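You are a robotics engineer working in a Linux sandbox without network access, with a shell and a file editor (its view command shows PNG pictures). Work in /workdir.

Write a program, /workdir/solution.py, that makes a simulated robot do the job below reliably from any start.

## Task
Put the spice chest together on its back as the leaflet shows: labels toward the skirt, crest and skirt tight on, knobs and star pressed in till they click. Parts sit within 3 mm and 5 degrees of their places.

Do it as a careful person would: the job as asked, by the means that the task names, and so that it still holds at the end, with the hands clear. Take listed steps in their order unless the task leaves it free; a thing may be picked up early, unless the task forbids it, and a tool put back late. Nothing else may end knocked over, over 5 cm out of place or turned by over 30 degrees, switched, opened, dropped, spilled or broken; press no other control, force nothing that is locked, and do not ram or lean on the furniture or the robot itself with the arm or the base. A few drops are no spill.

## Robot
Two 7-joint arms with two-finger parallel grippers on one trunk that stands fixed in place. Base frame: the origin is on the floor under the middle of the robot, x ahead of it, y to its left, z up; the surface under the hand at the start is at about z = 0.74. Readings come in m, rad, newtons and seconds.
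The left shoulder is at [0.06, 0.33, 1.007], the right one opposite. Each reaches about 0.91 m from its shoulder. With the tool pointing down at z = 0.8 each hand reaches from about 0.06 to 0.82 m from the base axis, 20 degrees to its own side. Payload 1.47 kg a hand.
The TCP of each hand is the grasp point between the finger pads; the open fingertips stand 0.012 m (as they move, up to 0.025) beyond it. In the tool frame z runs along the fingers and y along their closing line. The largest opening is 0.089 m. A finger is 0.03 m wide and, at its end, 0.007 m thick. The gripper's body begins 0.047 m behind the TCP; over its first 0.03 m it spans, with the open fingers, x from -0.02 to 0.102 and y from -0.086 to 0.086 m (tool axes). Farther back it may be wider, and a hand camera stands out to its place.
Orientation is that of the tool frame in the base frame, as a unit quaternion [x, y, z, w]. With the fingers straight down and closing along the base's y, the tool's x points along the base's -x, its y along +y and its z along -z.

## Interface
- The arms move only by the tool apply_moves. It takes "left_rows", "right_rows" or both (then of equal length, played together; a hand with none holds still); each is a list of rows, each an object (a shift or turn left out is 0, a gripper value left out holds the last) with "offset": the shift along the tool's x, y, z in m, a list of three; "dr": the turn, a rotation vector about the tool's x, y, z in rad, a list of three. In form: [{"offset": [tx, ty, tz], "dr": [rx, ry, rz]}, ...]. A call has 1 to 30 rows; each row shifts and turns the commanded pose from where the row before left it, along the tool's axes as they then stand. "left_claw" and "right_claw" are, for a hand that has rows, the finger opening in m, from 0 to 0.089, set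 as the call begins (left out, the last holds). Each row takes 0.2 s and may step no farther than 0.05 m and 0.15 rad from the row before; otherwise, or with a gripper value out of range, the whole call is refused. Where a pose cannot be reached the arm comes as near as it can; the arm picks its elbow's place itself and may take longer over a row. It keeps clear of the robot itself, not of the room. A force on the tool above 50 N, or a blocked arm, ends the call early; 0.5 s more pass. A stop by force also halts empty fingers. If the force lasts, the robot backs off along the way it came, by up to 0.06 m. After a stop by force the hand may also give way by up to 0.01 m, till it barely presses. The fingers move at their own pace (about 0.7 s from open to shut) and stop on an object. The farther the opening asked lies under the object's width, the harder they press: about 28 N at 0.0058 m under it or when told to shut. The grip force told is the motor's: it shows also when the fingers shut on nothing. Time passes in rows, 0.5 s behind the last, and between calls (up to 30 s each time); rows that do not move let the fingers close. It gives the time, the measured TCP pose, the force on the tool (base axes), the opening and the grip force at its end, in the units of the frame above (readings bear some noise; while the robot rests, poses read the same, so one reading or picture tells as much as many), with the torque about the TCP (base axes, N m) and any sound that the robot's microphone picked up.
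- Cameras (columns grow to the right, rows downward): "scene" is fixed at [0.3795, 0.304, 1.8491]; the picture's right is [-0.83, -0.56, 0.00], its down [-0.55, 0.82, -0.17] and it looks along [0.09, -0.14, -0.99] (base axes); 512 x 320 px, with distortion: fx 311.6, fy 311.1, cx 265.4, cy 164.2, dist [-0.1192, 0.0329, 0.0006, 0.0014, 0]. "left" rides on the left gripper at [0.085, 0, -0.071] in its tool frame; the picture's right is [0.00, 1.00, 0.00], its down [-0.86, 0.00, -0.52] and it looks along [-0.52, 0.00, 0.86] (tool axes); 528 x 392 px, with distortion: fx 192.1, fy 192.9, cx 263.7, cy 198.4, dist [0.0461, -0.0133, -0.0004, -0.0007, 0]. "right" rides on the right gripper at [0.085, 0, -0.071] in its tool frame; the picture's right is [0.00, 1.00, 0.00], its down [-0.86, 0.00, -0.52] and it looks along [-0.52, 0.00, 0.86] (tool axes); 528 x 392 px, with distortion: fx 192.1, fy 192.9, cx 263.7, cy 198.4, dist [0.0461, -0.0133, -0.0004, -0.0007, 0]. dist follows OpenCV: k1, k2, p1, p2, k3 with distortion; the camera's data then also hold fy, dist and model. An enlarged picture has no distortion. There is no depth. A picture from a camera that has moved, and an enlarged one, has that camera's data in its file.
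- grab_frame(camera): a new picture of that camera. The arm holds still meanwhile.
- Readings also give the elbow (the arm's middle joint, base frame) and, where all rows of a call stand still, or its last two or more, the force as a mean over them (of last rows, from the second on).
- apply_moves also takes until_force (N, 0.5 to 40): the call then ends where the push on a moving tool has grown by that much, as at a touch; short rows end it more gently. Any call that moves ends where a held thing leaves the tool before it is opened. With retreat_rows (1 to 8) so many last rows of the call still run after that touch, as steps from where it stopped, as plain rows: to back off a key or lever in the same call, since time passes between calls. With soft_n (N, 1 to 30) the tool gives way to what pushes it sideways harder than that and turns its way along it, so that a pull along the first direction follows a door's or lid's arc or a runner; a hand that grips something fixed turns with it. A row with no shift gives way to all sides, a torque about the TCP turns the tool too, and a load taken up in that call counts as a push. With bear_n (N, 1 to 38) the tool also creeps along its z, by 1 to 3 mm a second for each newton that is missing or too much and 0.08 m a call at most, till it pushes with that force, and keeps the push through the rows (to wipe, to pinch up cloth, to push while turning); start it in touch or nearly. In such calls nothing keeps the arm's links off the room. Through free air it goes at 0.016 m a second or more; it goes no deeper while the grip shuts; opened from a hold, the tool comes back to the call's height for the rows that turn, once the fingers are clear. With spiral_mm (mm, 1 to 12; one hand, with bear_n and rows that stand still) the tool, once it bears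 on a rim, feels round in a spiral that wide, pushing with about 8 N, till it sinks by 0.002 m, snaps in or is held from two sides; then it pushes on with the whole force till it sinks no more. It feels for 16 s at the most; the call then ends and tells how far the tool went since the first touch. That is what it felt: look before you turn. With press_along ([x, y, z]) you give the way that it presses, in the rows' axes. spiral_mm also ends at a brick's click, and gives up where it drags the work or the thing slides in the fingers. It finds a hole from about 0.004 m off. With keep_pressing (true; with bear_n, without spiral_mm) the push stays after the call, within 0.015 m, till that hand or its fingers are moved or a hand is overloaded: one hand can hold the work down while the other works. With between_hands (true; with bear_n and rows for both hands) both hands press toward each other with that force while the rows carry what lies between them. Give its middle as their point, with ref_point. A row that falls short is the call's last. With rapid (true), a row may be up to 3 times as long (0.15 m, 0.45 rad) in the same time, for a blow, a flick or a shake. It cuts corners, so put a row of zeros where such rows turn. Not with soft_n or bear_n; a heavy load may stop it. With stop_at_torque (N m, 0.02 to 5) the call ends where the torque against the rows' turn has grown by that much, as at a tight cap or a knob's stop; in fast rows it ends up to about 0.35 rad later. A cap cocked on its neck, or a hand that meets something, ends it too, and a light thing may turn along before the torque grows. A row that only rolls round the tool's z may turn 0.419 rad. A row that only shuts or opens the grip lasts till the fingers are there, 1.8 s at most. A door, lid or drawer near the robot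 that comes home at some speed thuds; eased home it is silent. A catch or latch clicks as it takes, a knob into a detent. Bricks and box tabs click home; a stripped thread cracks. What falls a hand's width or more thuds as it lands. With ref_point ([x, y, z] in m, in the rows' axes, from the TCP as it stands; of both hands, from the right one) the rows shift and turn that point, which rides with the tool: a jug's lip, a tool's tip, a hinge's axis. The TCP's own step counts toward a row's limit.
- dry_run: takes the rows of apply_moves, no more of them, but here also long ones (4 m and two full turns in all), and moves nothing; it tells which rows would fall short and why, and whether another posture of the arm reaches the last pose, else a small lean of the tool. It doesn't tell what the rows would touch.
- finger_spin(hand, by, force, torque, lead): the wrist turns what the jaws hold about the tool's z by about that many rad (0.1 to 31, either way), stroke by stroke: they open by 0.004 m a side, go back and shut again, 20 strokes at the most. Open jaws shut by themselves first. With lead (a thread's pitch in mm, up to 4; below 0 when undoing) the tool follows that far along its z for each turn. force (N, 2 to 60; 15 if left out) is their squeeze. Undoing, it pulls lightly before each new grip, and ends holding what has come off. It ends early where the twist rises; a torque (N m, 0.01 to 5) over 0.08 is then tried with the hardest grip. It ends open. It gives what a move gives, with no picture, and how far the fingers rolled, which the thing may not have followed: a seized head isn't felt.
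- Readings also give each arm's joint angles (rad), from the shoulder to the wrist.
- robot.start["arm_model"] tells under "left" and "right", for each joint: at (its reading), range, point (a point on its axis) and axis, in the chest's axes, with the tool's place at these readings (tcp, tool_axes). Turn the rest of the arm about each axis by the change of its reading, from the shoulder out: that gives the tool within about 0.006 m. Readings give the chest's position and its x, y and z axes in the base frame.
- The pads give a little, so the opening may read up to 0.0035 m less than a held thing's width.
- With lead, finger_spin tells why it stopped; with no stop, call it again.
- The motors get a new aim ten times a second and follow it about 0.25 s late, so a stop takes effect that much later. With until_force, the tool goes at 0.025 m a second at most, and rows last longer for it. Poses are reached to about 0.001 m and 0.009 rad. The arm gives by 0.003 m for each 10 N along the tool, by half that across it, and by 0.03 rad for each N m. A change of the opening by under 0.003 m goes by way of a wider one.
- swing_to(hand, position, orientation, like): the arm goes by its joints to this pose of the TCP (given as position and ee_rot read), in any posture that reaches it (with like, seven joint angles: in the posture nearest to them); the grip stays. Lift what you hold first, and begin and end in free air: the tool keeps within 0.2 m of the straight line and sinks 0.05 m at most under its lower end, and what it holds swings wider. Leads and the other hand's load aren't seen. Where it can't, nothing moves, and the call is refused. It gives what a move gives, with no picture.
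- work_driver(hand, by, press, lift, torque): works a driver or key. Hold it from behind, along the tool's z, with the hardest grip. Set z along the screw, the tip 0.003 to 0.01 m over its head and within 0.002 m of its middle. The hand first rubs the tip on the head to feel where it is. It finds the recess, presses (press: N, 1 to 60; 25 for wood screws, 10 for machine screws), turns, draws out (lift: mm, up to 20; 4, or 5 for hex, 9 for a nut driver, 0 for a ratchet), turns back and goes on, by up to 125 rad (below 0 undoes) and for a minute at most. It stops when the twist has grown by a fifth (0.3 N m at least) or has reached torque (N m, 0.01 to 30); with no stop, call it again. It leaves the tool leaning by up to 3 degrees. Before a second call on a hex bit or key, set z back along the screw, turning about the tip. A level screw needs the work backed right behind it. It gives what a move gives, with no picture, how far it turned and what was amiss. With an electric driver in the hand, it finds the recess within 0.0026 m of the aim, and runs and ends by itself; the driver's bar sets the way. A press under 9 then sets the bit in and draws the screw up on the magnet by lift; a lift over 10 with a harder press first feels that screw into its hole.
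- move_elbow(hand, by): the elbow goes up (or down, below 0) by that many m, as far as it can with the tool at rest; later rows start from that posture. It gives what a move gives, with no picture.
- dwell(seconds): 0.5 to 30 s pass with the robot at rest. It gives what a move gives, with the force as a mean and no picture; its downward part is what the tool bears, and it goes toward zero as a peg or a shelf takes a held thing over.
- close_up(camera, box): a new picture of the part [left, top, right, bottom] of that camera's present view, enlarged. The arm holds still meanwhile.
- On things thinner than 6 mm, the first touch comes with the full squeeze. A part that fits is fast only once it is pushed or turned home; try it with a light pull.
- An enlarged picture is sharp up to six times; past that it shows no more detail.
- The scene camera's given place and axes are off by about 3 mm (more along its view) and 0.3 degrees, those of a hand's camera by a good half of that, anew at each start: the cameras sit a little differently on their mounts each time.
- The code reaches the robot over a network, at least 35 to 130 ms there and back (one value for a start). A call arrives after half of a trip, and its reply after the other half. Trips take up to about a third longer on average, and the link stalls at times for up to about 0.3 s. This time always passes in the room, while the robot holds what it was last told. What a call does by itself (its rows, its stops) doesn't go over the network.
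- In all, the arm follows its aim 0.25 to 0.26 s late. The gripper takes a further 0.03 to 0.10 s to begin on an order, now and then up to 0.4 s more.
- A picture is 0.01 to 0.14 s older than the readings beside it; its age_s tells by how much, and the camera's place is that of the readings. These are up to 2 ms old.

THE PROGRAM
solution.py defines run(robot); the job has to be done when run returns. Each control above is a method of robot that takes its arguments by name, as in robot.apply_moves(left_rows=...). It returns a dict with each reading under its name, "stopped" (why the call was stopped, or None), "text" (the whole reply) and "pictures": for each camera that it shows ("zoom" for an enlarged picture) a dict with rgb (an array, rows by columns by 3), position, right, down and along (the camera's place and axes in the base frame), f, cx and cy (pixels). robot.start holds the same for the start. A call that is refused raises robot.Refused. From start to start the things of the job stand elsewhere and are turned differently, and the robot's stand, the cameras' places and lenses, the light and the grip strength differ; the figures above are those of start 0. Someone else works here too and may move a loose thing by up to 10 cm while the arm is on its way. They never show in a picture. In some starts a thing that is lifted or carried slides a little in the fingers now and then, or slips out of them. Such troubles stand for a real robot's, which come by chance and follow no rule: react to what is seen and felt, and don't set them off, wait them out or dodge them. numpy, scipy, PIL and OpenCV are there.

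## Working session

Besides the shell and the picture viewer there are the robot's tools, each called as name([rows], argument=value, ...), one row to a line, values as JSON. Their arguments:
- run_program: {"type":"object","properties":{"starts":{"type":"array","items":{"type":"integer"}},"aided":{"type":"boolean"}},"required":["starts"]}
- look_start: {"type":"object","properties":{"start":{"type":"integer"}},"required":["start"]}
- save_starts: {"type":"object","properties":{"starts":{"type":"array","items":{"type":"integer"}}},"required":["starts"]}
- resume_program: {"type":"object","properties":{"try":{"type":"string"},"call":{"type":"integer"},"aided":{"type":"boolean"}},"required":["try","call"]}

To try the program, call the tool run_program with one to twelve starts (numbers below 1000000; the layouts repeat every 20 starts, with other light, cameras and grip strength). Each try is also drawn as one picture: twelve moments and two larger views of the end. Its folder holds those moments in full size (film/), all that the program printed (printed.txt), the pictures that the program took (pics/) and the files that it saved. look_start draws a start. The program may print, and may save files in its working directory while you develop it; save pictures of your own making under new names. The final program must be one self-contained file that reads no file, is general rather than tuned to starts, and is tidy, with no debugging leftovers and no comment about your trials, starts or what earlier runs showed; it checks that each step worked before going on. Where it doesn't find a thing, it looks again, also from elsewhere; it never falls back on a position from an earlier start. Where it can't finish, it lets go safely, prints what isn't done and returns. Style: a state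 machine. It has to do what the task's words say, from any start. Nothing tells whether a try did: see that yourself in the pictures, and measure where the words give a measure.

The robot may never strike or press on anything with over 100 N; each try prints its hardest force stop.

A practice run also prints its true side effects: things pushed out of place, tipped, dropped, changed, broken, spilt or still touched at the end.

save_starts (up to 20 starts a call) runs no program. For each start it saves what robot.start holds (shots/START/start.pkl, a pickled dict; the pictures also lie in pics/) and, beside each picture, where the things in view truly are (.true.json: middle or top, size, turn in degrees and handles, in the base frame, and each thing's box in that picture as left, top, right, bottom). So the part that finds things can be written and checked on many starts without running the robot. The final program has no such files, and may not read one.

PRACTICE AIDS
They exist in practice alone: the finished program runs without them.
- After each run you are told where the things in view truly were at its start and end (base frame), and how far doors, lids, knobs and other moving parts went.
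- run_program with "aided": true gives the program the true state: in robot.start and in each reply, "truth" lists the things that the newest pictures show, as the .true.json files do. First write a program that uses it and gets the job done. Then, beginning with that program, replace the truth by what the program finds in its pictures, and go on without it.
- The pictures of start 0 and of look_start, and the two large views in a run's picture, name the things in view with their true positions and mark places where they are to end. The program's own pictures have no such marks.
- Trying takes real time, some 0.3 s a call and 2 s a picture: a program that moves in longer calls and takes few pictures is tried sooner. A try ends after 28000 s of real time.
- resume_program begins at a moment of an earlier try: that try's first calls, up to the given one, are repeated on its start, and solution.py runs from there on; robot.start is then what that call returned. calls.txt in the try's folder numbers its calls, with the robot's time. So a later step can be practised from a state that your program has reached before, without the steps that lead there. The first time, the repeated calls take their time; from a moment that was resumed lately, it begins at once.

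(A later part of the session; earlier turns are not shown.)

```bash
cd /workdir && cat src/50_arm* src/55_parts*
```

```text
# ---------------------------------------------------------------------------------------------
# The robot
# ---------------------------------------------------------------------------------------------

class Setback(Exception):
    """A step didn't go as it should; the state machine takes stock and tries again."""


class Arm:
    """One arm: its latest readings, the pose that it was last told to take, and its plain moves."""

    WIDEST = 0.089
    ROW_TIME = 0.2

    def __init__(self, rig, side, start):
        self.rig, self.side = rig, side
        self.chain = Chain(start, side)
        self.lens = Lens()
        self.load = self.hold = None
        self.read(start)
        self.aim = self.tool
        self.mounts = [inverse(self.tool) @ View(start['pictures'][side], self.lens).given]
        self.mount = self.mounts[0]

    def read(self, reply):
        side = self.side
        self.tool = pose(reply[side + '_position'], Rotation.from_quat(reply[side + '_ee_rot']).as_matrix())
        self.joints = np.array(reply[side + '_joint angles'])
        self.width = reply[side + '_grip_width']
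        self.force = np.array(reply[side + '_ft_force'])
        self.torque = np.array(reply[side + '_torque'])
        self.carry_along()

    def carry_along(self):
        if self.load:
            self.load.put(self.tool @ inverse(self.hold.tool))

    def take(self, thing, hold):
        """Notes what is held now, and how; with None, that nothing is."""
        if self.load:
            self.load.held = False
        self.load, self.hold = thing, hold
        if thing:
            thing.held = True
            self.carry_along()

    def feels(self, width):
        """Whether the fingers have closed on something that wide."""
        return max(width - 4.5 * MM, 2 * MM) < self.width < width + 3.5 * MM

    def reachable(self, target):
        """The target, leaned outward and drawn in no more than the arm needs, and the posture for it."""
        outward = unit((target[:3, 3] - self.chain.shoulder) * (1, 1, 0))
        steps = np.arange(24)
        tried = (pose(target[:3, 3] - np.outer(np.maximum(steps - 9, 0) * 0.012, outward))
                 @ turn(np.cross(outward, Z), np.minimum(steps, 9) * 1.5 * DEG) @ pose(rotation=target[:3, :3]))
        joints, good = self.chain.solve(tried)
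        if not good.any():
            return target, joints[0]
        return tried[good.argmax()], joints[good.argmax()]

    def line(self, targets, speed, turning=0.6):
        """The poses, one for each row, on the straight way to the target, or from target to target."""
        path = self.aim[None]
        for target in np.reshape(targets, (-1, 4, 4)):
            step = untwist(inverse(path[-1]) @ target)
            count = max(1, int(np.ceil(max(norm(step[:3]) / speed, norm(step[3:]) / turning) / self.ROW_TIME)))
            path = np.r_[path, path[-1] @ twist(np.outer(np.arange(1, count + 1) / count, step))]
        return path[1:]

    def play(self, path, claw=None, **options):
        """Goes through the poses. Tells why it was stopped, if it was."""
        if claw is not None:
            options[self.side + '_claw'] = float(np.clip(claw, 0, self.WIDEST))
        for first in range(0, len(path), 30):
            poses = np.concatenate([[self.aim], path[first:first + 30]])
            steps = untwist(inverse(poses[:-1]) @ poses[1:]).round(7)
            rows = [{'offset': step[:3].tolist(), 'dr': step[3:].tolist()} for step in steps]
            reply = self.rig.call('apply_moves', **{self.side + '_rows': rows}, **options)
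            astray = reply['stopped'] or 'out of reach' in reply['text']
            self.aim = self.tool if astray else poses[-1]
            if reply['stopped']:
                return reply['stopped']
        return None

    def glide(self, target, speed=0.15, claw=None):
        """Goes straight through free air."""
        stopped = self.play(self.line(target, speed), claw)
        if stopped:
            raise Setback(f'the {self.side} arm was stopped: {stopped}')

    def feel(self, target, force, speed=0.025, claw=None):
        """Goes straight and slowly till it meets that force. Tells whether it was stopped."""
        return bool(self.play(self.line(target, speed, 0.3), claw, until_force=force))

    def rise(self, height):
        self.glide(self.reachable(raised(self.aim, height))[0])

    def rock(self, axes, size, descent):
        """Goes down a little while it sways across and along, so that an edge finds its way past a rim."""
        share = np.arange(1, 25) / 24
        sway = np.c_[0.6 * size * np.sin(8 * np.pi * share), size * np.sin(6 * np.pi * share), 0 * share] @ axes.T
        return bool(self.play(pose(sway - np.outer(share, descent * Z)) @ self.aim, until_force=18))

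    def grip(self, width):
        self.play(self.aim[None], claw=width)

    def swing(self, target, joints):
        """Goes by the joints. Tells whether the robot took the order."""
        orientation = Rotation.from_matrix(target[:3, :3]).as_quat()
        try:
            reply = self.rig.call('swing_to', hand=self.side, position=target[:3, 3].tolist(),
                                  orientation=orientation.tolist(), like=joints.tolist())
        except self.rig.robot.Refused:
            return False
        self.aim = self.tool if reply['stopped'] else target
        if reply['stopped']:
            raise Setback(f'the {self.side} arm was stopped: {reply["stopped"]}')
        return True

    def view(self, picture):
        """A view from a picture of this hand's camera, whose place tells the tool's pose more finely."""
        view = View(picture, self.lens)
        if len(self.mounts) < 30:
            self.mounts.append(inverse(self.tool) @ view.given)
            self.mount = self.mounts[0] @ twist(untwist(inverse(self.mounts[0]) @ np.array(self.mounts)).mean(0))
        self.tool = view.given @ inverse(self.mount)
        self.carry_along()
        view.hands = [(Hand.at(arm.width), arm.tool) for arm in self.rig.arms]
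        view.loads = {arm.load: arm.load.frame for arm in self.rig.arms if arm.load}
        return view

    def look(self, points=None):
        """A new view; enlarged round the points, if that is worth while."""
        if points is not None:
            whole = View(self.rig.start['pictures'][self.side], self.lens)
            whole.given = self.tool @ self.mount
            pixels, inside = whole.project(np.reshape(points, (-1, 3)))
            if inside.any():
                pixels = np.clip(pixels, 0, whole.size)
                half = max(np.max((np.ptp(pixels, axis=0) / 2 + 8) / whole.size), 0.13) * whole.size
                if half[0] < 0.42 * whole.size[0]:
                    middle = np.clip((pixels.min(0) + pixels.max(0)) / 2, half, whole.size - half)
                    corners = np.r_[middle - half, middle + half].round().astype(int).tolist()
                    return self.view(self.rig.robot.close_up(camera=self.side, box=corners)['pictures']['zoom'])
        return self.view(self.rig.robot.grab_frame(camera=self.side)['pictures'][self.side])


class Rig:
    """The robot with its two arms."""

    def __init__(self, robot):
        self.robot, self.start = robot, robot.start
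        self.sounds = []
        self.arms = self.left, self.right = [Arm(self, side, robot.start) for side in ('left', 'right')]

    def call(self, control, **arguments):
        reply = getattr(self.robot, control)(**arguments)
        for arm in self.arms:
            arm.read(reply)
        for line in reply['text'].splitlines():
            if line.startswith('heard'):
                self.sounds += re.findall(r'snap|click|pop', line)
        return reply

    def other(self, arm):
        return self.right if arm is self.left else self.left


# ---------------------------------------------------------------------------------------------
# The parts, and how they can be gripped
# ---------------------------------------------------------------------------------------------

@dataclass(eq=False)
class Grip:
    """The tool's pose in a part's frame, the width between the pads, and the price of using it."""
    tool: np.ndarray
    width: float
    cost: float = 0.0


def pinches(point, width, yaws, tilts, depth, side=0, cost=0.0):
    """Grips round a point that lies so deep behind the fingertips and so far off their middle (mm, degrees)."""
    tools = product(pose(np.multiply(point, MM)), turn(Z, np.radians(yaws)), DOWN, turn(Y, np.radians(tilts)),
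                    shift(side * MM, 0, depth * MM - fingertip(width * MM)))
    return [Grip(tool, width * MM, cost) for tool in tools]


def either_way(*angles):
    return sorted({sign * angle for angle in angles for sign in (-1, 1)})


@dataclass(eq=False)
class Kind:
    """What parts of one sort have in common."""
    shape: Shape
    symmetry: int = 1               # it looks the same in so many turns about its z axis
    tumbles: tuple = ()             # other ways to lie than upright: degrees about its x, after a turn about its z
    grips: tuple = ()
    give: tuple = (Z, 0)            # closing fingers may turn it about this axis by up to so many degrees
    steady: tuple = (0,)            # the ways to lie in which it may be put down on the table

    def __post_init__(self):
        self.twins = round_the_clock(self.symmetry)
        rests = np.array([turn(X, tilt * DEG) @ turn(Z, spin * DEG) for tilt, spin in ((0, 0), *self.tumbles)])
        self.rests = shift(z=-place(rests, self.shape.corners)[..., 2].min(-1)) @ rests


def drawer_kind(colour):
    tilts = either_way(0, 15, 30, 45, 60, 75, 90)
    grips = (pinches((0, 0, 62), 50, (0, 180), tilts, 5) + pinches((0, 0, 62), 60, (90, 270), tilts, 5, cost=0.05)
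             + pinches((0, 0, 25), 55.8, (90, 270), either_way(135, 180), 10, cost=0.3))
    return Kind(drawer_shape(colour), tumbles=((88, 0), (88, 90), (88, 180), (88, 270), (180, 0)), grips=grips,
                give=(Z, 20), steady=(0, 1, 2))


def knob_kind():
    tilts = np.arange(-165, 181, 15)
    grips = [grip for side in (0, -9, 9) for depth in (6.5, 4)
             for grip in pinches((0, 0, 20), 19.1, 0, tilts, depth, side, 0.01 * abs(side) + 0.04 * (6.5 - depth))]
    return Kind(knob_shape(), 12, ((72, 0), (90, 0), (137, 0), (180, 0)), grips, steady=(1,))


def star_kind():
    grips = (pinches((0, 2, 14), 37.9, (0, 180), 0, 4) + pinches((0, 2, 17), 37.9, (0, 180), (-15, 0, 15), 3.5, cost=0.1)
             + pinches((0, 2, 15), 37.9, (0, 180), either_way(30, 45, 60, 90, 120, 135, 150, 180), 6, cost=0.4))
    return Kind(star_shape(), 5, ((28.5, 0), (90, 0), (180, 0)), grips, (Z, 8), (1, 2))


def board_kind(outline, marks=()):
    apex = outline[0][1]
    return Kind(board_shape(outline, marks), grips=pinches((0, apex / 2, 9), apex, (0, 180), (-15, 0, 15), 5), give=(Z, 10))


def divider_kind(shape, middle):
    grips = pinches((middle, 0, 41), 6, (0, 180), (-15, 0, 15), 15)
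    return Kind(shape, 2, ((90, 0),), grips, (X, 9), ())


def case_kind():
    return Kind(case_shape(), 2, grips=pinches((0, 57.5, 45), 14.8, (0, 180), (-15, 0, 15), 15))


class Thing:
    """Something on the table. One that sits in a host is part of the host's shape and moves with it."""

    def __init__(self, name, kind):
        self.name, self.kind = name, kind
        self.host, self.local, self.guests = None, None, []
        self.held = False
        self.shapes = {frozenset(): kind.shape}

    @property
    def root(self):
        return self.host.root if self.host else self

    @property
    def frame(self):
        """Its pose, or None while that isn't known."""
        if self.host is None:
            return self.local
        return None if self.root.local is None else self.host.frame @ self.local

    @property
    def shape(self):
        key = frozenset((guest.shape, guest.local.tobytes()) for guest in self.guests)
        if key not in self.shapes:
            self.shapes[key] = self.kind.shape.joined([(guest.shape, guest.local) for guest in self.guests])
        return self.shapes[key]

    @property
    def middle(self):
        return place(self.frame, self.shape.middle[None])[0]

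    @property
    def corners(self):
        return place(self.frame, self.shape.corners)

    def put(self, local, host=None):
        """Notes its pose: in the host's frame if it has one."""
        if self.host:
            self.host.guests.remove(self)
        if host:
            host.guests.append(self)
        self.host, self.local = host, local

    def turn_round(self):
        """Takes the other end of a symmetric thing for its front; nothing really moves."""
        half = turn(Z, np.pi)
        self.local = self.local @ half
        for guest in self.guests:
            guest.local = half @ guest.local

    @contextlib.contextmanager
    def by_itself(self):
        """For a while it doesn't count as part of its host."""
        local, host = self.local, self.host
        self.put(self.frame)
        try:
            yield
        finally:
            self.put(local, host)
```

```bash
cd /workdir && cat src/60_scene*
```

```text
# ---------------------------------------------------------------------------------------------
# The scene: what stands where
# ---------------------------------------------------------------------------------------------

class Relief:
    """Maps of the table, seen from above."""

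    CELL = 2 * MM
    CORNER = np.array([0.05, -0.8])
    SIZE = (560, 880)

    @classmethod
    def cells(cls, points):
        index = ((points[..., :2] - np.float32(cls.CORNER)) / np.float32(cls.CELL) + 0.5).astype(np.int32)
        return np.clip(index[..., 0], 0, cls.SIZE[0] - 1), np.clip(index[..., 1], 0, cls.SIZE[1] - 1)

    @classmethod
    def points(cls, window, height):
        """The points of those cells that two slices pick."""
        x, y = [cls.CORNER[i] + np.arange(cls.SIZE[i])[window[i]] * cls.CELL for i in (0, 1)]
        return np.stack(np.broadcast_arrays(x[:, None], y, height), -1)

    @classmethod
    def window(cls, points, margin=0.0, stride=1):
        low, high = cls.cells(points.min(0) - margin), cls.cells(points.max(0) + margin)
        return tuple(slice(a, b + 1, stride) for a, b in zip(low, high))

    @classmethod
    def grown(cls, heights, margin):
        size = 2 * round(margin / cls.CELL) + 1
        return cv2.dilate(heights, cv2.getStructuringElement(cv2.MORPH_ELLIPSE, (size, size)))

    @classmethod
    def depth(cls, heights, points):
        """How far the deepest of each set of points lies under the heights."""
        return (heights[cls.cells(points)] - points[..., 2]).max(-1)

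    @classmethod
    def inside(cls, mask):
        """How far each cell lies inside the mask."""
        return cv2.distanceTransform(np.uint8(mask), cv2.DIST_L2, 5) * cls.CELL


LEVEL = np.array([6, 6, 0.3, 0.5, 0.5, 80]) * MM
SEATED = np.array([1.2, 1.2, 5, 30, 30, 50]) * MM
IN_HAND = np.array([3, 0.5, 2, 8, 50, 12]) * MM
EVERYWHERE = np.array([[0.2, -0.6, 0], [1.02, 0.8, 0]])


class Scene:
    """The things of the job, and the table that they stand on."""

    def __init__(self):
        self.rack = Thing('rack', Kind(rack_shape()))
        self.stand = Thing('peg board', Kind(stand_shape()))
        self.case = Thing('case', case_kind())
        self.long = Thing('long divider', divider_kind(long_divider_shape(), 0))
        short, knob = divider_kind(short_divider_shape(), 25), knob_kind()
        self.shorts = [Thing('short divider', short) for _ in range(2)]
        self.crest = Thing('crest', board_kind(CREST_OUTLINE, [hole(0, 28.5, 16, 5)]))
        self.skirt = Thing('skirt', board_kind(SKIRT_OUTLINE))
        self.drawers = [Thing(colour + ' drawer', drawer_kind(colour))
                        for colour in ('red', 'yellow', 'green', 'blue', 'cream', 'brown')]
        self.star = Thing('star', star_kind())
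        self.knobs = [Thing('knob', knob) for _ in range(6)]
        self.dividers, self.boards, self.pegs = [self.long, *self.shorts], [self.crest, self.skirt], [self.star, *self.knobs]
        self.fixtures = [self.rack, self.stand]
        self.things = [self.case, self.rack, self.stand, *self.drawers, *self.boards, *self.dividers, *self.pegs]
        for divider, slot in zip(self.dividers, RACK_SLOTS):
            divider.put(shift(0, slot * MM, 8 * MM), self.rack)
        self.bare = self.off_table = None
        self.unknown = np.full(Relief.SIZE, TABLE, np.float32)
        self.patches = {}

    def standing(self, but=()):
        """The things that stand by themselves at a known place."""
        return [thing for thing in self.things
                if thing.host is None and thing.frame is not None and not thing.held and thing not in but]

    def patch(self, thing):
        """The window of the maps that a thing covers, and the heights of its top there."""
        key = thing.shape, thing.frame.tobytes()
        if self.patches.get(thing, (None,))[0] != key:
            window = Relief.window(thing.corners, Relief.CELL)
            back = inverse(thing.frame)
            origins = place(back, Relief.points(window, TABLE + 1))
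            depths = thing.shape.pierce(origins, -back[:3, 2], 0.5 * MM).min(-1)
            self.patches[thing] = key, window, TABLE + 1 - depths
        return self.patches[thing][1:]

    def heights(self, but=()):
        heights = np.full(Relief.SIZE, TABLE, np.float32)
        for thing in self.standing(but):
            window, top = self.patch(thing)
            heights[window] = np.maximum(heights[window], top)
        return heights

    def map_table(self, views):
        """Finds the bare table top. What stands behind it, like the leaflet, is taken to rise steeply."""
        points = Relief.points(np.s_[::2, ::2], TABLE)
        votes, voters = 0, 0
        for sight in self.sights(None, views):
            agreement, telling = sight.agreement(points, COLOUR['table'])
            weight = telling * norm(points - sight.eye) ** -4
            votes, voters = votes + weight * (agreement > 0.3), voters + weight
        seen = cv2.resize(cv2.blur(np.float32(votes > 0.55 * voters), (5, 5)), Relief.SIZE[::-1]) > 0.6
        covered = Relief.grown(self.heights(), 10 * MM) > TABLE
        ground = Relief.inside(Relief.inside(~(seen | covered)) < 25 * MM) > 25 * MM
        patches = ndimage.label(Relief.inside(ground) > 15 * MM)[0]
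        self.bare = ground & (Relief.inside(patches != np.bincount(patches[patches > 0]).argmax()) < 25 * MM)
        outline = cv2.convexHull(cv2.findNonZero(np.uint8(self.bare)))
        self.off_table = Relief.inside(cv2.fillConvexPoly(np.ones(Relief.SIZE, np.uint8), outline, 0))
        rows = np.arange(Relief.SIZE[0])[:, None]
        behind = np.maximum.accumulate(np.where(Relief.inside(self.bare) > 0, rows, -1))
        rise = np.maximum(2.1 * (rows - behind) * Relief.CELL * (behind >= 0), 0.4 * Relief.inside(~self.bare))
        front = np.median(self.bare.argmax(0)[self.bare.any(0)])
        self.unknown = np.float32(TABLE + np.minimum(rise, 0.28) * (rows > front))

    def sights(self, thing, views):
        others = {other: other.frame for other in self.standing()}
        return [Sight(view, [(other.shape, frame) for other, frame in {**others, **view.loads}.items() if other is not thing])
                for view in views]

    @staticmethod
    def clearest(sights, shape, frame, count=3):
        """The sights that show most of a shape in that pose."""
        points = place(frame, shape.faces[::5, 0])
        shown = np.array([sight.lookup(points)[2].mean() for sight in sights])
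        worth = shown ** 2 / np.array([norm(sight.eye - points.mean(0)) for sight in sights])
        return [sights[i] for i in np.argsort(-worth)[:count] if shown[i] > 0.25 and worth[i] > 0.4 * worth.max()]

    def refit(self, thing, views, frame=None, slack=LEVEL):
        """Fits a thing near to where it should be. None if the views don't show that place."""
        frame = thing.frame if frame is None else frame
        sights = self.clearest(self.sights(thing, views), thing.shape, frame)
        return fit_edges(thing.shape, frame, sights, np.eye(3), slack) if sights else None

    def likely_places(self, thing, sights, region, count):
        """Points on the table, or on other things, round which the views show the thing's colour."""
        shape = thing.shape
        stride = int(np.clip(shape.radius / 5 / Relief.CELL, 1, 6))
        window = Relief.window(region, 0, stride)
        floor = cv2.erode(self.heights([thing]), np.ones((5, 5), np.uint8))[window]
        blur, blobs = 0.3 * shape.radius / (stride * Relief.CELL), []
        for height in np.unique(place(thing.kind.rests, shape.heart[None])[:, 0, 2].round(2)):
            points = Relief.points(window, floor + height)
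            votes, weights = 0, 0
            for sight in sights:
                agreement, telling = sight.agreement(points, COLOUR[shape.colour])
                weight = norm(points - sight.eye) ** -3
                votes, weights = votes + weight * agreement, weights + weight * telling
            share = np.float32(np.clip(votes / (weights + 10), 0, 1))
            blobs.append(cv2.GaussianBlur(share, (0, 0), blur) - cv2.GaussianBlur(share, (0, 0), 2.2 * blur))
        blob = np.max(blobs, 0) * np.interp(self.off_table[window], (0.015, 0.04, 0.15), (1, 0.3, 0))
        peaks = (blob == ndimage.maximum_filter(blob, int(5 * blur))) & (blob > 0.02)
        return Relief.points(window, floor)[peaks][np.argsort(-blob[peaks])[:count]]

    def fit_at(self, thing, sights, point, enough=CONVINCING):
        """The best fit of a thing that lies in any way round a point of some level surface."""
        shape, kind = thing.shape, thing.kind
        rests = pose(-place(kind.rests, shape.heart[None])[:, 0] * (1, 1, 0)) @ kind.rests
        sights = self.clearest(sights, shape, pose(point) @ rests[0])
        if not sights:
            return Fit(pose(point))
        step = 0.2 * shape.radius
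        offsets = np.arange(-1, 2) * step
        places = pose(point) @ shift(offsets[:, None], offsets).reshape(-1, 4, 4)
        fits = []
        for i, rest in enumerate(rests):
            span = 2 * np.pi / (kind.symmetry if i == 0 and not thing.guests else 1)
            poses = product(places, turn(Z, np.arange(0, span - 0.01, 20 * DEG)), rest)
            frames = match_colours(shape, poses, sights, np.eye(3), [0, 1, 5], 0.7 * step, 4 if i == 0 else 2)
            fits += [fit_edges(shape, frame, sights, np.eye(3), LEVEL) for frame in frames]
            if max(fit.merit for fit in fits) > enough:
                break
        return max(fits, key=lambda fit: fit.merit)

    def hunt(self, things, views, region=EVERYWHERE):
        """Looks for things of one kind in a region, and notes where they are."""
        sights = self.sights(things[0], views)
        fits = []
        for point in self.likely_places(things[0], sights, region, 2 * len(things) + 6):
            fits.append(self.fit_at(things[0], sights, point))
            if sum(fit.merit > CONVINCING for fit in fits) == len(things):
                break
        missing = list(things)
        for fit in sorted(fits, key=lambda fit: -fit.merit):
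            taken = any(norm(thing.frame[:3, 3] - fit.frame[:3, 3]) < thing.shape.radius
                        for thing in things if thing not in missing)
            if missing and fit.good and not taken:
                missing.pop().put(fit.frame)

    def hunt_lost(self, views, region=EVERYWHERE):
        lost = [thing for thing in self.things if thing.host is None and thing.frame is None]
        for _, group in itertools.groupby(lost, lambda thing: thing.shape):
            self.hunt(list(group), views, region)

    def confirm(self, thing, views):
        """Tells whether the views show a thing about where it should be, and if so notes its exact pose."""
        fit = self.refit(thing, views)
        if fit and fit.good:
            thing.put(self.refit(thing, views, fit.frame).frame)
        return bool(fit and fit.good)

    def identify(self, thing, views):
        """Like confirm, but also tries the other ways in which a small thing may lie there."""
        fits = [self.refit(thing, views)]
        if fits[0] is None:
            return False
        fits[0].outline += 0.02
        if len(thing.kind.rests) > 1 and not thing.guests:
            heart = place(thing.frame, thing.shape.heart[None])[0]
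            floor = max(thing.corners[:, 2].min(), TABLE)
            fits.append(self.fit_at(thing, self.sights(thing, views), np.r_[heart[:2], floor], enough=np.inf))
        best = max(fits, key=lambda fit: fit.merit)
        if best.good:
            thing.put(best.frame)
        return best.good

    def review(self, views, region=EVERYWHERE):
        """Checks all things in a region against new views, and looks for those that aren't where they were."""
        for thing in self.standing():
            if np.all((region[0, :2] < thing.middle[:2]) & (thing.middle[:2] < region[1, :2])):
                fit = self.refit(thing, views)
                if fit:
                    thing.put(fit.frame if fit.good else None)
        self.hunt_lost(views, region)

    def fit_in_hand(self, thing, view, tool):
        """Fits a held thing, which may have slid or swivelled between the pads."""
        shape, frame, axes = thing.shape, thing.frame, tool[:3, :3]
        sights = self.sights(thing, [view])
        slides = np.zeros((7, 6, 9, 6))
        slides[..., 0], slides[..., 2], slides[..., 4] = np.meshgrid(
            np.linspace(-12, 12, 7) * MM, np.linspace(-4, 16, 6) * MM, np.linspace(-0.6, 0.6, 9), indexing='ij')
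        poses = about(tool[:3, 3] + 15 * MM * axes[:, 2], axes, slides.reshape(-1, 6)) @ frame
        unmoved = fit_edges(shape, frame, sights, axes, IN_HAND, (2.5 * MM, 1.2 * MM))
        slid = max((fit_edges(shape, start, sights, axes, IN_HAND, (2.5 * MM, 1.2 * MM))
                    for start in match_colours(shape, poses, sights, axes, [0, 2, 4], 3 * MM, 4)), key=lambda fit: fit.merit)
        return slid if slid.merit > unmoved.merit + 0.06 else unmoved
```

```bash
cd /workdir && cat src/65_planner* src/70_pilot*
```

```text
# ---------------------------------------------------------------------------------------------
# Planning: which arm takes a part in which grip, and where it puts it down on the way
# ---------------------------------------------------------------------------------------------

GRIP_ROOM, TIGHT_ROOM = 15 * MM, 7 * MM     # how much wider than a part the fingers open
NO_WAY = 20.0                               # costs are counted in moves of a part; this many mean never
BOARD_GAPS = np.array([40, 43, 46, 50]) * MM
CASE_ZONE = ((-114, -77), (114, 77))        # zones are boxes in the case's frame, in millimetres


@dataclass(eq=False)
class Spot:
    """A pose for a part, in its host's frame if it has one."""
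    local: np.ndarray
    host: Thing = None
    depth: float = 0.0          # how deep the part goes into the host
    drop: float = 0.0           # how far above this pose it may be let go
    cost: float = 0.0
    room: float = TIGHT_ROOM

    @property
    def frame(self):
        return self.host.frame @ self.local if self.host else self.local


@dataclass
class Stance:
    """How an arm stands to take a part from a spot, or to leave it there."""
    arm: Arm
    grip: Grip
    spot: Spot
    twin: np.ndarray
    lift: float                 # how far above the spot the fingers have to stop
    cost: float

    @property
    def tool(self):
        return self.spot.frame @ self.twin @ self.grip.tool

    @property
    def opening(self):
        return min(self.grip.width + self.spot.room, Arm.WIDEST)


class Surroundings:
    """What a hand has to keep clear of, and what a pose of the tool costs there."""

    def __init__(self, scene, but=()):
        heights = scene.heights(but)
        self.close, self.near = Relief.grown(heights, 2 * MM), Relief.grown(heights, 6 * MM)
        self.unknown = scene.unknown

    @staticmethod
    def strain(arm, tools):
        """Costs of tool poses for an arm, going by the poses alone."""
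        slant, stretch = lean(tools @ DOWN), arm.chain.stretch(tools)
        aside = np.sum((tools[..., :3, 0] - arm.aim[:3, 0]) ** 2, -1) + norm(tools[..., :3, 3] - arm.aim[:3, 3])
        cost = (0.45 * slant ** 2 + 8 * np.maximum(stretch - 0.94, 0) + 0.3 * np.maximum(-tools[..., 2, 0], 0)
                + 0.02 * aside)
        return np.where((slant < 78 * DEG) & (stretch < 1.03) & (np.abs(tools[..., 2, 1]) < 0.25), cost, np.inf)

    def clearance(self, tools, width, opening):
        """How far the hand has to be lifted from each pose to be clear, and the cost of cramped ones."""
        hand = Hand.at(opening)
        fingers = place(tools, hand.finger_points + (fingertip(width) - fingertip(opening)) * Z)
        palm = place(tools, hand.palm_points)
        lift = np.maximum(Relief.depth(self.close, fingers) + 1 * MM, Relief.depth(self.near, palm) + 4 * MM)
        cramped = Relief.depth(self.near, fingers) > np.maximum(lift, 0) + 2 * MM
        trespass = np.maximum(Relief.depth(self.unknown, fingers), Relief.depth(self.unknown, palm) + 10 * MM)
        return np.maximum(lift, 0), 0.12 * cramped + 30 * np.maximum(trespass, 0)

    def best_way(self, arms, ways, width=0.0):
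        """Of some ways for the tool (rows of poses), the clear one that suits an arm best, with that arm."""
        lift, cramped = self.clearance(ways, width, width)
        costs = np.array([np.where(lift > 0, np.inf, self.strain(arm, ways) + cramped).mean(-1) for arm in arms])
        for arm, row in zip(arms, costs):
            tried = np.argsort(row)[:30]
            good = arm.chain.solve(ways[tried].reshape(-1, 4, 4))[1].reshape(len(tried), -1).all(-1)
            row[np.setdiff1d(np.arange(len(row)), tried[good])] = np.inf
        if np.isinf(costs.min()):
            raise Setback('no hand gets there')
        side, way = np.unravel_index(costs.argmin(), costs.shape)
        return arms[side], ways[way]


class Routes:
    """All ways to bring a part from its starts, or from the hand that holds it, over stops to its goals.

    Costs have the axes spot, twin, grip and arm. They begin as rough ones; clearance and reach are only
    worked out round the cheapest route, again and again, till that route is sound.
    """

    def __init__(self, part, arms, surroundings, starts, stops, goals, shunned):
        self.part, self.arms, self.surroundings = part, arms, surroundings
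        self.spots = [*starts, *stops, *goals]
        self.is_start, self.is_stop, self.is_goal = np.repeat(np.eye(3, dtype=bool), [len(starts), len(stops), len(goals)], 1)
        self.holder = next((arm for arm in arms if arm.load is part), None)
        self.grips = [*part.kind.grips] + ([self.holder.hold] if self.holder else [])
        frames = np.array([spot.frame for spot in self.spots])
        self.tools = frames[:, None, None] @ (part.kind.twins[:, None] @ np.array([grip.tool for grip in self.grips]))
        costs = np.stack([surroundings.strain(arm, self.tools) for arm in arms], -1)
        costs += np.array([[grip.cost + shunned.get((grip, arm), 0) for arm in arms] for grip in self.grips]) / 2
        self.take = np.where(self.is_goal[:, None, None, None], np.inf, costs)
        self.leave = np.where(self.is_start[:, None, None, None], np.inf, costs)
        self.take[:, :, len(part.kind.grips):] = np.inf
        self.lifts, self.checked = np.zeros(costs.shape), np.isinf(costs)

    def check(self, entry):
        """Works out the true costs of an entry, and of the most promising others at its spot."""
        index, spot = entry[0], self.spots[entry[0]]
        waiting = np.where(self.checked[index], np.inf, np.minimum(self.take[index], self.leave[index]))
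        waiting[:, entry[2], entry[3]] -= 2
        waiting[entry[1:]] = -NO_WAY
        chosen = np.argsort(waiting, None)[:min(120, np.isfinite(waiting).sum())]
        twin, grip, side = np.unravel_index(chosen, waiting.shape)
        tools, widths = self.tools[index, twin, grip], np.array([self.grips[i].width for i in grip])
        lift, cost = np.zeros((2, len(chosen)))
        for width in np.unique(widths):
            these = widths == width
            lift[these], cost[these] = self.surroundings.clearance(tools[these], width, min(width + spot.room, Arm.WIDEST))
        cost[lift > spot.drop] = np.inf
        for i, arm in enumerate(self.arms):
            these = (side == i) & np.isfinite(cost)
            if these.any():
                both = np.r_[tools[these], raised(tools[these], max(spot.depth + 0.01, 0.025))]
                cost[these] += np.where(arm.chain.solve(both)[1].reshape(2, -1).all(0), 0, np.inf)
        entries = index, twin, grip, side
        self.take[entries] += np.where(lift > 0, np.inf, cost)
        self.leave[entries] += cost + 10 * lift
        self.lifts[entries], self.checked[entries] = lift, True

    def trace(self, must_stop):
        """The cost of the cheapest route as things stand, and its entries: by turns to take and to leave."""
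        fees = np.array([spot.cost for spot in self.spots])[:, None, None]
        take, leave = self.take.min(1), self.leave.min(1) + fees
        onward = np.where(self.is_goal, 0, NO_WAY)
        for _ in range(4):
            departures = take + 1 + (leave + onward[:, None, None]).min(0)
            onward = np.minimum(onward, departures.min((1, 2)))
        arrivals = leave + onward[:, None, None]
        first = np.where(self.is_goal[:, None, None] & must_stop, np.inf, arrivals)
        entries = []
        if self.holder:
            grip, side = len(self.grips) - 1, self.arms.index(self.holder)
            cost = first[:, grip, side].min()
        else:
            options = np.where(self.is_start[:, None, None], take + fees + first.min(0), np.inf)
            (spot, grip, side), cost = np.unravel_index(options.argmin(), options.shape), options.min()
            entries.append((spot, self.take[spot, :, grip, side].argmin(), grip, side))
        for ends in [first] + [arrivals] * 4:
            spot = ends[:, grip, side].argmin()
            entries.append((spot, self.leave[spot, :, grip, side].argmin(), grip, side))
            if not 0 < onward[spot] < NO_WAY:
                break
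            grip, side = np.unravel_index(departures[spot].argmin(), departures[spot].shape)
            entries.append((spot, self.take[spot, :, grip, side].argmin(), grip, side))
        return cost, entries

    def next_stance(self, must_stop, limit):
        """The first stance of the cheapest sound route, if that costs less than the limit."""
        for _ in range(150):
            cost, entries = self.trace(must_stop)
            if not cost < limit:
                break
            doubtful = [entry for entry in entries if not self.checked[entry]]
            if not doubtful:
                spot, twin, grip, side = entries[0]
                return Stance(self.arms[side], self.grips[grip], self.spots[spot], self.part.kind.twins[twin],
                              self.lifts[entries[0]], cost)
            for entry in doubtful:
                self.check(entry)
        return None


class Planner:
    """Chooses where the case should lie, and how each part gets to its place."""

    def __init__(self, scene, arms):
        self.scene, self.arms = scene, arms
        self.reserved = []          # zones that are kept free: pairs of a pose and a box in it
        self.shunned = {}

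    def plan(self, part, goals, must_stop=False):
        """The next stance for a part on its way to one of the goals, or None if there is no way."""
        with part.by_itself():
            surroundings = Surroundings(self.scene, [part])
        starts = [] if part.held else self.starts(part)

        def search(stops, limit):
            if stops or goals:
                routes = Routes(part, self.arms, surroundings, starts, stops, goals, self.shunned)
                return routes.next_stance(must_stop, limit)

        return search([], 1.1) or search(self.stops(part), np.inf if part.held or must_stop else NO_WAY)

    @staticmethod
    def starts(part):
        """The part's pose, and those that closing fingers can push it into."""
        axis, most = part.kind.give
        angles = np.array([-1, -2 / 3, -1 / 3, 1 / 3, 2 / 3, 1]) * most * DEG if most and lean(part.frame) < 0.2 else []
        return ([Spot(part.frame, room=GRIP_ROOM), Spot(part.frame, cost=0.2)]
                + [Spot(part.frame @ turn(axis, angle), room=GRIP_ROOM + 0.07 * abs(angle),
                        cost=0.2 + 0.6 * abs(angle) / (most * DEG)) for angle in angles])

    def stops(self, part):
        """Spots where a part can wait: in the rack or the peg board, and on the free table."""
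        scene, kind = self.scene, part.kind
        spots = []
        if part in scene.dividers:
            spots = [Spot(shift(0, slot * MM, 8 * MM), scene.rack, 14 * MM, room=GRIP_ROOM) for slot in RACK_SLOTS]
        if part in scene.pegs:
            spots = [Spot(shift(x * MM, y * MM, STAND_TOP - PEG) @ spin, scene.stand, PEG, 3 * MM, room=GRIP_ROOM)
                     for x, y in STAND_HOLES for spin in turn(Z, np.arange(0, 72, 24 if part is scene.star else 72) * DEG)]
        spots = [spot for spot in spots if spot.host.frame is not None
                 and all(norm(guest.local[:2, 3] - spot.local[:2, 3]) > 0.02 for guest in spot.host.guests)]

        free = scene.bare & (scene.heights([part]) <= TABLE)
        everywhere = Relief.points(np.s_[:, :], TABLE)
        for frame, zone in self.reserved:
            free &= ~within(place(inverse(frame), everywhere), zone)
        room = Relief.inside(free)
        places, roomy = everywhere[::5, ::5].reshape(-1, 3), room[::5, ::5].ravel()
        farther = np.max([norm((places - arm.chain.shoulder)[:, :2]) for arm in self.arms], 0)
        worth = np.minimum(roomy, part.shape.radius + 0.025) - 0.15 * np.maximum(farther - 0.6, 0)
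        worth[roomy < min(part.shape.radius, 0.035)] = -np.inf
        for _ in range(12):
            if np.isinf(worth.max()) or not kind.steady:
                break
            middle = places[worth.argmax()]
            worth[norm(places - middle) < 0.06] = -np.inf
            rests = kind.rests[list(kind.steady if lean(part.frame) > 0.2 else kind.steady[:1])]
            rests = pose(-place(rests, part.shape.middle[None])[:, 0] * (1, 1, 0)) @ rests
            frames = product(pose(middle), round_the_clock(8), rests)
            margins = room[Relief.cells(place(frames, part.shape.edges[::3, 0]))].min(-1)
            spots += [Spot(frame, cost=0.3 * (lean(frame) > 0.2) + 15 * max(0.025 - margin, 0), room=GRIP_ROOM)
                      for frame, margin in zip(frames, margins) if margin > 7 * MM]
        return spots

    def lane(self, board, gap=BOARD_GAPS[2]):
        """The zones in which a board is put down before the case, and in which the hand stands behind it."""
        side = 1 if board is self.scene.crest else -1
        end = 65 + (gap + board.shape.corners[:, 1].max()) / MM
        return [((-110, side * 65), (110, side * (end + 3))), ((-24, side * 65), (24, side * (end + 45)))]

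    def blockers(self, site, zones, but=()):
        """For a pose of the case, or many: whether each loose part reaches into these zones of it."""
        scene, blocking = self.scene, {}
        for thing in scene.standing([scene.case, *scene.fixtures, *but]):
            outline = thing.shape.edges[::len(thing.shape.edges) // 40, 0]
            points = place(inverse(site) @ thing.frame, outline)
            blocking[thing] = np.any([within(points, zone).any(-1) for zone in zones], 0)
        return blocking

    def sites(self):
        """Poses for the case with room for both boards, the cheapest first, and which of them leave it where it is."""
        scene = self.scene
        grid = Relief.points(Relief.window(np.array([[0.3, -0.2], [0.8, 0.55]]), stride=8), TABLE).reshape(-1, 3)
        sites = np.r_[scene.case.frame @ scene.case.kind.twins, product(pose(grid), round_the_clock(24))]
        staying = np.arange(len(sites)) < 2
        main = min(self.arms, key=lambda arm: norm(arm.chain.shoulder - scene.long.middle))
        farthest = np.array([[-85, -40, 0], [85, -40, 0], [-85, 40, 0], [85, 40, 0], [0, 190, 0], [0, -168, 0]]) * MM
        spans = norm((place(sites, farthest) - main.chain.shoulder)[..., :2])
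        fit = (spans.max(-1) < np.where(staying, 0.71, 0.69)) & (spans.min(-1) > 0.28)
        fixed = np.maximum(scene.heights(set(scene.things) - set(scene.fixtures)), scene.unknown - 10 * MM) > TABLE
        lanes = self.lane(scene.crest) + self.lane(scene.skirt)
        for zone, needs_table in zip([CASE_ZONE] + lanes, (True, True, False, True, False)):
            (left, near), (right, end) = np.multiply(zone, MM)
            points = np.stack(np.meshgrid(np.linspace(left, right, 12), np.linspace(near, end, 8), 0), -1).reshape(-1, 3)
            scaled = points * np.where(staying[fit], 0.95, 1.02)[:, None, None]
            fit[fit] = ~(fixed | (needs_table & ~scene.bare))[Relief.cells(place(sites[fit], scaled))].any(-1)
        sites, staying = sites[fit], staying[fit]
        costs = 1.3 * ~staying + 6 * np.maximum(spans[fit].max(-1) - 0.66, 0)
        under, beside = self.blockers(sites, [CASE_ZONE]), self.blockers(sites, lanes)
        for thing in under:
            handing_over = np.min([np.interp(norm((thing.middle - arm.chain.shoulder)[:2]), (0.7, 0.82), (0, 0.8))
                                   + np.interp(norm((sites[:, :3, 3] - arm.chain.shoulder)[:, :2]), (0.64, 0.78), (0, 0.8))
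                                   for arm in self.arms], 0)
            in_lane = beside[thing] * (0.4 if thing in scene.boards else 1)
            costs += np.max([1.2 * (under[thing] & ~staying), in_lane, np.minimum(handing_over, 0.8)], 0)
        order = np.argsort(costs)
        return sites[order], staying[order]


def within(points, zone):
    """Which points lie in a box that is given by two corners, in millimetres."""
    low, high = np.sort(zone, 0) * MM
    return ((low < points[..., :2]) & (points[..., :2] < high)).all(-1)


# ---------------------------------------------------------------------------------------------
# Getting about
# ---------------------------------------------------------------------------------------------

SURVEY = {      # places of the hand cameras, with the heading of the hand in degrees
    'left': [(0.36, 0.46, 1.10, -135), (0.55, 0.22, 1.06, -90), (0.72, 0.17, 1.05, 0), (0.66, 0.42, 1.04, 0),
             (0.54, 0.50, 1.08, 80), (0.42, 0.20, 1.06, 125)],
    'right': [(0.36, -0.22, 1.08, 165), (0.60, 0.04, 1.06, 90), (0.70, -0.14, 1.04, 0), (0.58, -0.38, 1.06, -80),
              (0.46, -0.10, 1.06, -125)],
}
PARKED = {'left': shift(0.3, 0.5, 1.1) @ turn(Z, 40 * DEG) @ DOWN,
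          'right': shift(0.3, -0.5, 1.1) @ turn(Z, -40 * DEG) @ DOWN}


class Pilot:
    """Takes the hands through free air, over all that stands on the table, one hand at a time."""

    def __init__(self, rig, scene):
        self.rig, self.scene = rig, scene

    def park(self, arm):
        if apart(arm.aim, PARKED[arm.side])[0] > 0.05:
            self.cross(arm, PARKED[arm.side])

    def travel(self, arm, target, claw=None):
        self.park(self.rig.other(arm))
        self.cross(arm, target, claw)

    def cross(self, arm, target, claw=None):
        """Rises as far as the way needs, goes over to the target, and comes down there."""
        hand = Hand.at(max(arm.width, claw or 0))
        bulk = np.r_[hand.finger_points[::2] + 5 * MM * Z, hand.palm_points]
        if arm.load:
            bulk = np.r_[bulk, place(inverse(arm.hold.tool), arm.load.shape.edges[:, 0])]
        heights = Relief.grown(np.maximum(self.scene.heights(), self.scene.unknown), 16 * MM)
        level = 0
        for _ in range(6):
            (first, start), (last, end) = [arm.reachable(raised(tool, max(level - tool[2, 3], 0)))
                                           for tool in (arm.aim, target)]
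            short = np.abs(end - start).max() < 0.5
            path = arm.chain.forward(np.linspace(start, end, 25))[0]
            lack = Relief.depth(heights, place(path, bulk)) + 12 * MM
            if lack.max() <= 0:
                break
            level = max(level, (path[:, 2, 3] + lack)[lack > 0].max()) + 5 * MM
        target = arm.reachable(target)[0]
        if apart(arm.aim, first)[0] > 3 * MM:
            arm.glide(first)
        if short or not arm.swing(last, end):
            arm.glide([last, target], claw=claw)
        elif claw is not None or apart(last, target)[0] > 1 * MM:
            arm.glide(target, claw=claw)

    def survey(self, arm, round_number):
        """Views of that arm's side of the table; each round takes them from other places."""
        views = []
        for x, y, z, heading in SURVEY[arm.side]:
            aside = 0.04 * np.sin(np.array([2.0, 1.3]) * round_number)
            camera = shift(x - abs(aside[0]), y + aside[1], z) @ turn(Z, heading * DEG + 0.7 * np.sin(round_number)) @ DOWN
            self.travel(arm, camera @ pose(-arm.mount[:3, 3]))
            views.append(arm.look())
        return views

    def look_round(self, point, distance=0.25):
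        """Two views of a place from different sides."""
        cameras = product(pose(point), round_the_clock(12), DOWN, turn(Y, np.radians([-15, 0, 20, 40, 60])),
                          shift(z=-distance), turn(Y, -10 * DEG), turn(Z, np.pi / 2))
        views = []
        for _ in range(2):
            tools = cameras @ inverse(self.rig.left.mount)
            arm, way = Surroundings(self.scene).best_way(self.rig.arms, tools[:, None], 0.06)
            self.travel(arm, way[0])
            views.append(arm.look())
            cameras = cameras[norm(cameras[:, :3, 3] - views[0].frame[:3, 3]) > 0.45 * distance]
        return views
```

```bash
cd /workdir && sed -n 1,260p src/80_job*
```

```text
# ---------------------------------------------------------------------------------------------
# The job
# ---------------------------------------------------------------------------------------------

class State(enum.Enum):
    """Each state is handled by the method of Job that has its name, which returns the next state."""
    SURVEY = 'look over the whole table'
    SEARCH = 'look round one place'
    CHOOSE = 'decide what comes next'
    APPROACH = 'go over a part and look at it'
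    GRIP = 'grip it and lift it'
    CARRY = 'take it over its next place and look at both'
    PLACE = 'put it in or down, and let go'
    CHECK = 'see that it is where it should be'
    PRESS = 'press it home from above'
    PUSH = 'push a board onto the case'
    INSPECT = 'look over the finished chest'
    RECOVER = 'get clear after a setback'
    STOP = 'let go and stand clear'


class Job:
    """The state machine."""

    PATIENCE = 14       # setbacks with one part before the job is given up

    def __init__(self, robot):
        self.rig, self.scene = Rig(robot), Scene()
        self.pilot, self.planner = Pilot(self.rig, self.scene), Planner(self.scene, self.rig.arms)
        scene = self.scene
        self.steps = [[scene.long], scene.shorts, scene.boards, scene.drawers, [scene.star], scene.knobs]
        self.done = set()
        self.setbacks = collections.Counter()
        self.surveys = self.looks = self.case_moves = 0
        self.squared_up = False
        self.part, self.goals, self.must_stop, self.stance = None, [], False, None
        self.focus = None       # where to search

    def run(self):
        state = State.SURVEY
        while state is not State.STOP:
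            try:
                state = getattr(self, state.name.lower())()
            except (Setback, self.rig.robot.Refused) as setback:
                state = self.note(setback, State.RECOVER)
        self.stop()

    def note(self, setback, state):
        """Counts a setback; goes on with that state unless there were too many."""
        print(f'{self.part.name if self.part else "table"}: {setback}')
        self.setbacks[self.part] += 1
        return state if self.setbacks[self.part] <= self.PATIENCE else State.STOP

    @property
    def holder(self):
        return next((arm for arm in self.rig.arms if arm.load), None)

    # Where the parts belong

    def board_seat(self, board):
        return turn(Z, 0 if board is self.scene.crest else np.pi) @ shift(y=CASE_SIDE)

    def board_offset(self, board):
        """How a board lies off its seat: along the case, away from it, and turned."""
        return untwist(inverse(self.scene.case.frame @ self.board_seat(board)) @ board.frame)[[0, 1, 5]]

    def lined_up(self, board):
        if board.frame is None:
            return False
        along, gap, angle = self.board_offset(board)
        return abs(along) < 12 * MM and -6 * MM < gap < 65 * MM and abs(angle) < 8 * DEG

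    def seats(self, part):
        """The free spots in which a part may end."""
        scene = self.scene
        if part in scene.boards:
            return [Spot(self.board_seat(part) @ shift(y=gap), scene.case, cost=5 * (gap - BOARD_GAPS[0]))
                    for gap in BOARD_GAPS]
        if part is scene.star:
            return [Spot(shift(0, 28.5 * MM, BOARD_THICKNESS - PEG), scene.crest, PEG, 4 * MM)] * (scene.crest in self.done)
        if part in scene.knobs:
            return [Spot(shift(0, 4 * MM, DRAWER_HEIGHT - PEG), drawer, PEG, 4 * MM) for drawer in scene.drawers
                    if drawer in self.done and drawer.guests in ([], [part])]
        if part in scene.drawers:
            row, column = divmod(scene.drawers.index(part), 3)
            locals_, drop = [shift((column - 1) * CELL_X, (1 - 2 * row) * CELL_Y)], 27 * MM
        elif part in scene.shorts:
            taken = [other.local[0, 3] for other in scene.shorts if other in self.done]
            locals_, drop = [shift(x) @ turn(Z, np.pi / 2) for x in (-GROOVE, GROOVE) if all(x * t < 0 for t in taken)], 0
        else:
            locals_, drop = [np.eye(4)], 0
        return [Spot(raised(local, CASE_FLOOR), scene.case, CASE_TOP - CASE_FLOOR, drop) for local in locals_]

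    # Finding things

    def survey(self):
        views = []
        for arm in self.rig.arms:
            own = self.pilot.survey(arm, self.surveys)
            if not self.surveys:
                calibrate(arm.lens, own)
            views += own
        if not self.surveys:
            self.scene.map_table(views)
        self.scene.review(views)
        if not self.surveys:
            self.scene.map_table(views)
        self.surveys += 1
        return self.resume()

    def search(self):
        known = self.scene.standing()
        region = self.focus + np.array([[-0.17], [0.17]])
        self.scene.review(self.pilot.look_round(np.r_[self.focus[:2], TABLE + 0.02]), region)
        wanted = known + [self.scene.case] + [self.part] * (self.part is not None)
        return State.SURVEY if any(thing.frame is None for thing in wanted) else self.resume()

    def resume(self):
        if self.holder is None:
            return State.CHOOSE
        self.orient()
        if any(goal.host and goal.host.frame is None for goal in self.goals):
            return self.note('its place is not to be seen', State.SURVEY)
        return State.CARRY

    def lost(self, thing, why):
        """Forgets where a thing is, to search round where it was."""
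        self.focus = thing.middle
        self.done.discard(thing)
        thing.put(None)
        return self.note(why, State.SEARCH)

    # Deciding

    def choose(self):
        scene = self.scene
        self.part, self.looks = None, 0
        if scene.case.frame is None or scene.long.frame is None:
            return self.note('the case or the long divider is not to be seen', State.SURVEY)
        self.orient()
        self.done -= {board for board in scene.boards if not self.lined_up(board) or self.board_offset(board)[1] > 8 * MM}
        if self.case_is_free and (state := self.make_room()):
            return state
        self.reserve(scene.case.frame)
        for step in self.steps:
            parts = [part for part in step if part not in self.done]
            if parts:
                return self.begin(parts)
        return State.INSPECT

    @property
    def case_is_free(self):
        """Whether the case can still be lifted, and either side of it be taken for the top."""
        return not any(map(self.lined_up, self.scene.boards)) and not self.done & set(self.scene.drawers)

    def orient(self):
        """The case looks the same both ways round; a board that is on it tells which side is the top."""
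        if self.scene.case.frame is not None and not self.scene.case.held and self.case_is_free:
            self.scene.case.turn_round()
            if self.case_is_free:
                self.scene.case.turn_round()

    def reserve(self, site):
        gaps = {board: 0 if board in self.done else BOARD_GAPS[-1] for board in self.scene.boards}
        zones = [CASE_ZONE] + [zone for board, gap in gaps.items() for zone in self.planner.lane(board, gap)]
        self.planner.reserved = [(site, zone) for zone in zones]

    def make_room(self):
        """Sees to it that the case lies with room for both boards. Returns None once it does."""
        case = self.scene.case
        sites, staying = self.planner.sites()
        if self.case_moves >= 4:
            sites, staying = sites[staying], staying[staying]
        for site, stays in zip(sites[:40:4], staying[:40:4]):
            if stays:
                if apart(site, case.frame)[1] > 1:
                    case.turn_round()
                return None
            self.reserve(site)
            blockers = [thing for thing, blocks in self.planner.blockers(site, [CASE_ZONE]).items() if blocks]
            if any(self.take_on(thing, self.seats(thing), must_stop=True) for thing in blockers):
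                return State.APPROACH
            if not blockers and self.take_on(case, [Spot(site)]):
                return State.APPROACH
        return None

    def begin(self, parts):
        """Takes on one of the parts of a step or, if none can be moved, something that is in the way."""
        scene = self.scene
        known = sorted((part for part in parts if part.frame is not None), key=lambda part: norm(part.middle - scene.case.middle))
        in_the_way = []
        for part in known:
            if part in scene.boards:
                blocking = self.planner.blockers(scene.case.frame, self.planner.lane(part), scene.boards if self.lined_up(part) else [part])
                in_the_way += [thing for thing in blocking if blocking[thing]]
                if self.lined_up(part):
                    self.part = part
                    return State.PUSH
                if any(blocking.values()):
                    continue
            if self.take_on(part, self.seats(part)):
                return State.APPROACH
        for part in known:
            in_the_way += [other for other in scene.standing([part, scene.case, *scene.fixtures, *self.done])
                           if norm(other.middle - part.middle) < other.shape.radius + part.shape.radius + 0.04]
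        if any(self.take_on(thing, self.seats(thing), must_stop=True) for thing in in_the_way):
            return State.APPROACH
        self.part = (known or parts)[0]
        if not known:
            return self.note('it is not to be seen', State.SURVEY)
        self.focus = self.part.middle
        return self.note('there is no way to move it', State.SEARCH)

    def take_on(self, part, goals, must_stop=False):
        """Makes a part the one to be moved next, if there is a way."""
        self.part, self.goals, self.must_stop = part, goals, must_stop
        return self.plan()

    def plan(self):
        self.stance = self.planner.plan(self.part, self.goals, self.must_stop)
        return self.stance is not None

    # Moving a part

    def hover(self):
        """The pose from which the hand looks before it goes down."""
        stance = self.stance
        if self.part.held:
            return raised(stance.tool, stance.spot.depth + 0.028)
        return raised(stance.tool, self.over_the_top() + 0.025)

    def over_the_top(self):
        """How far the hand has to rise from its grip to have the fingertips above the part."""
        tips = place(self.stance.tool, Hand.at(self.stance.grip.width).finger_points)
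        return self.part.corners[:, 2].max() - tips[:, 2].min()

    def in_position(self, arm):
        distance, angle = apart(self.hover(), arm.aim)
        return self.stance.arm is arm and distance < 0.02 and angle < 0.35

    def look_again(self, state):
        """The picture has changed the plan: the hand goes where the new one begins."""
        self.looks += 1
        return state if self.looks % 4 else self.note('the plan keeps changing', state)

    def approach(self):
        scene, part, arm = self.scene, self.part, self.stance.arm
        self.pilot.travel(arm, self.hover(), self.stance.opening)
        view = arm.look(part.root.corners + np.array([[[-0.015]], [[0.015]]]))
        if part.host:
            if not scene.confirm(part.root, [view]):
                return self.lost(part.root, f'the {part.root.name} is not where it was')
            with part.by_itself():
                fit = scene.refit(part, [view])
            if not (fit and fit.good):
                return self.lost(part, 'it is not where it was')
            part.put(inverse(part.host.frame) @ fit.frame, part.host)
        elif not scene.identify(part, [view]):
```

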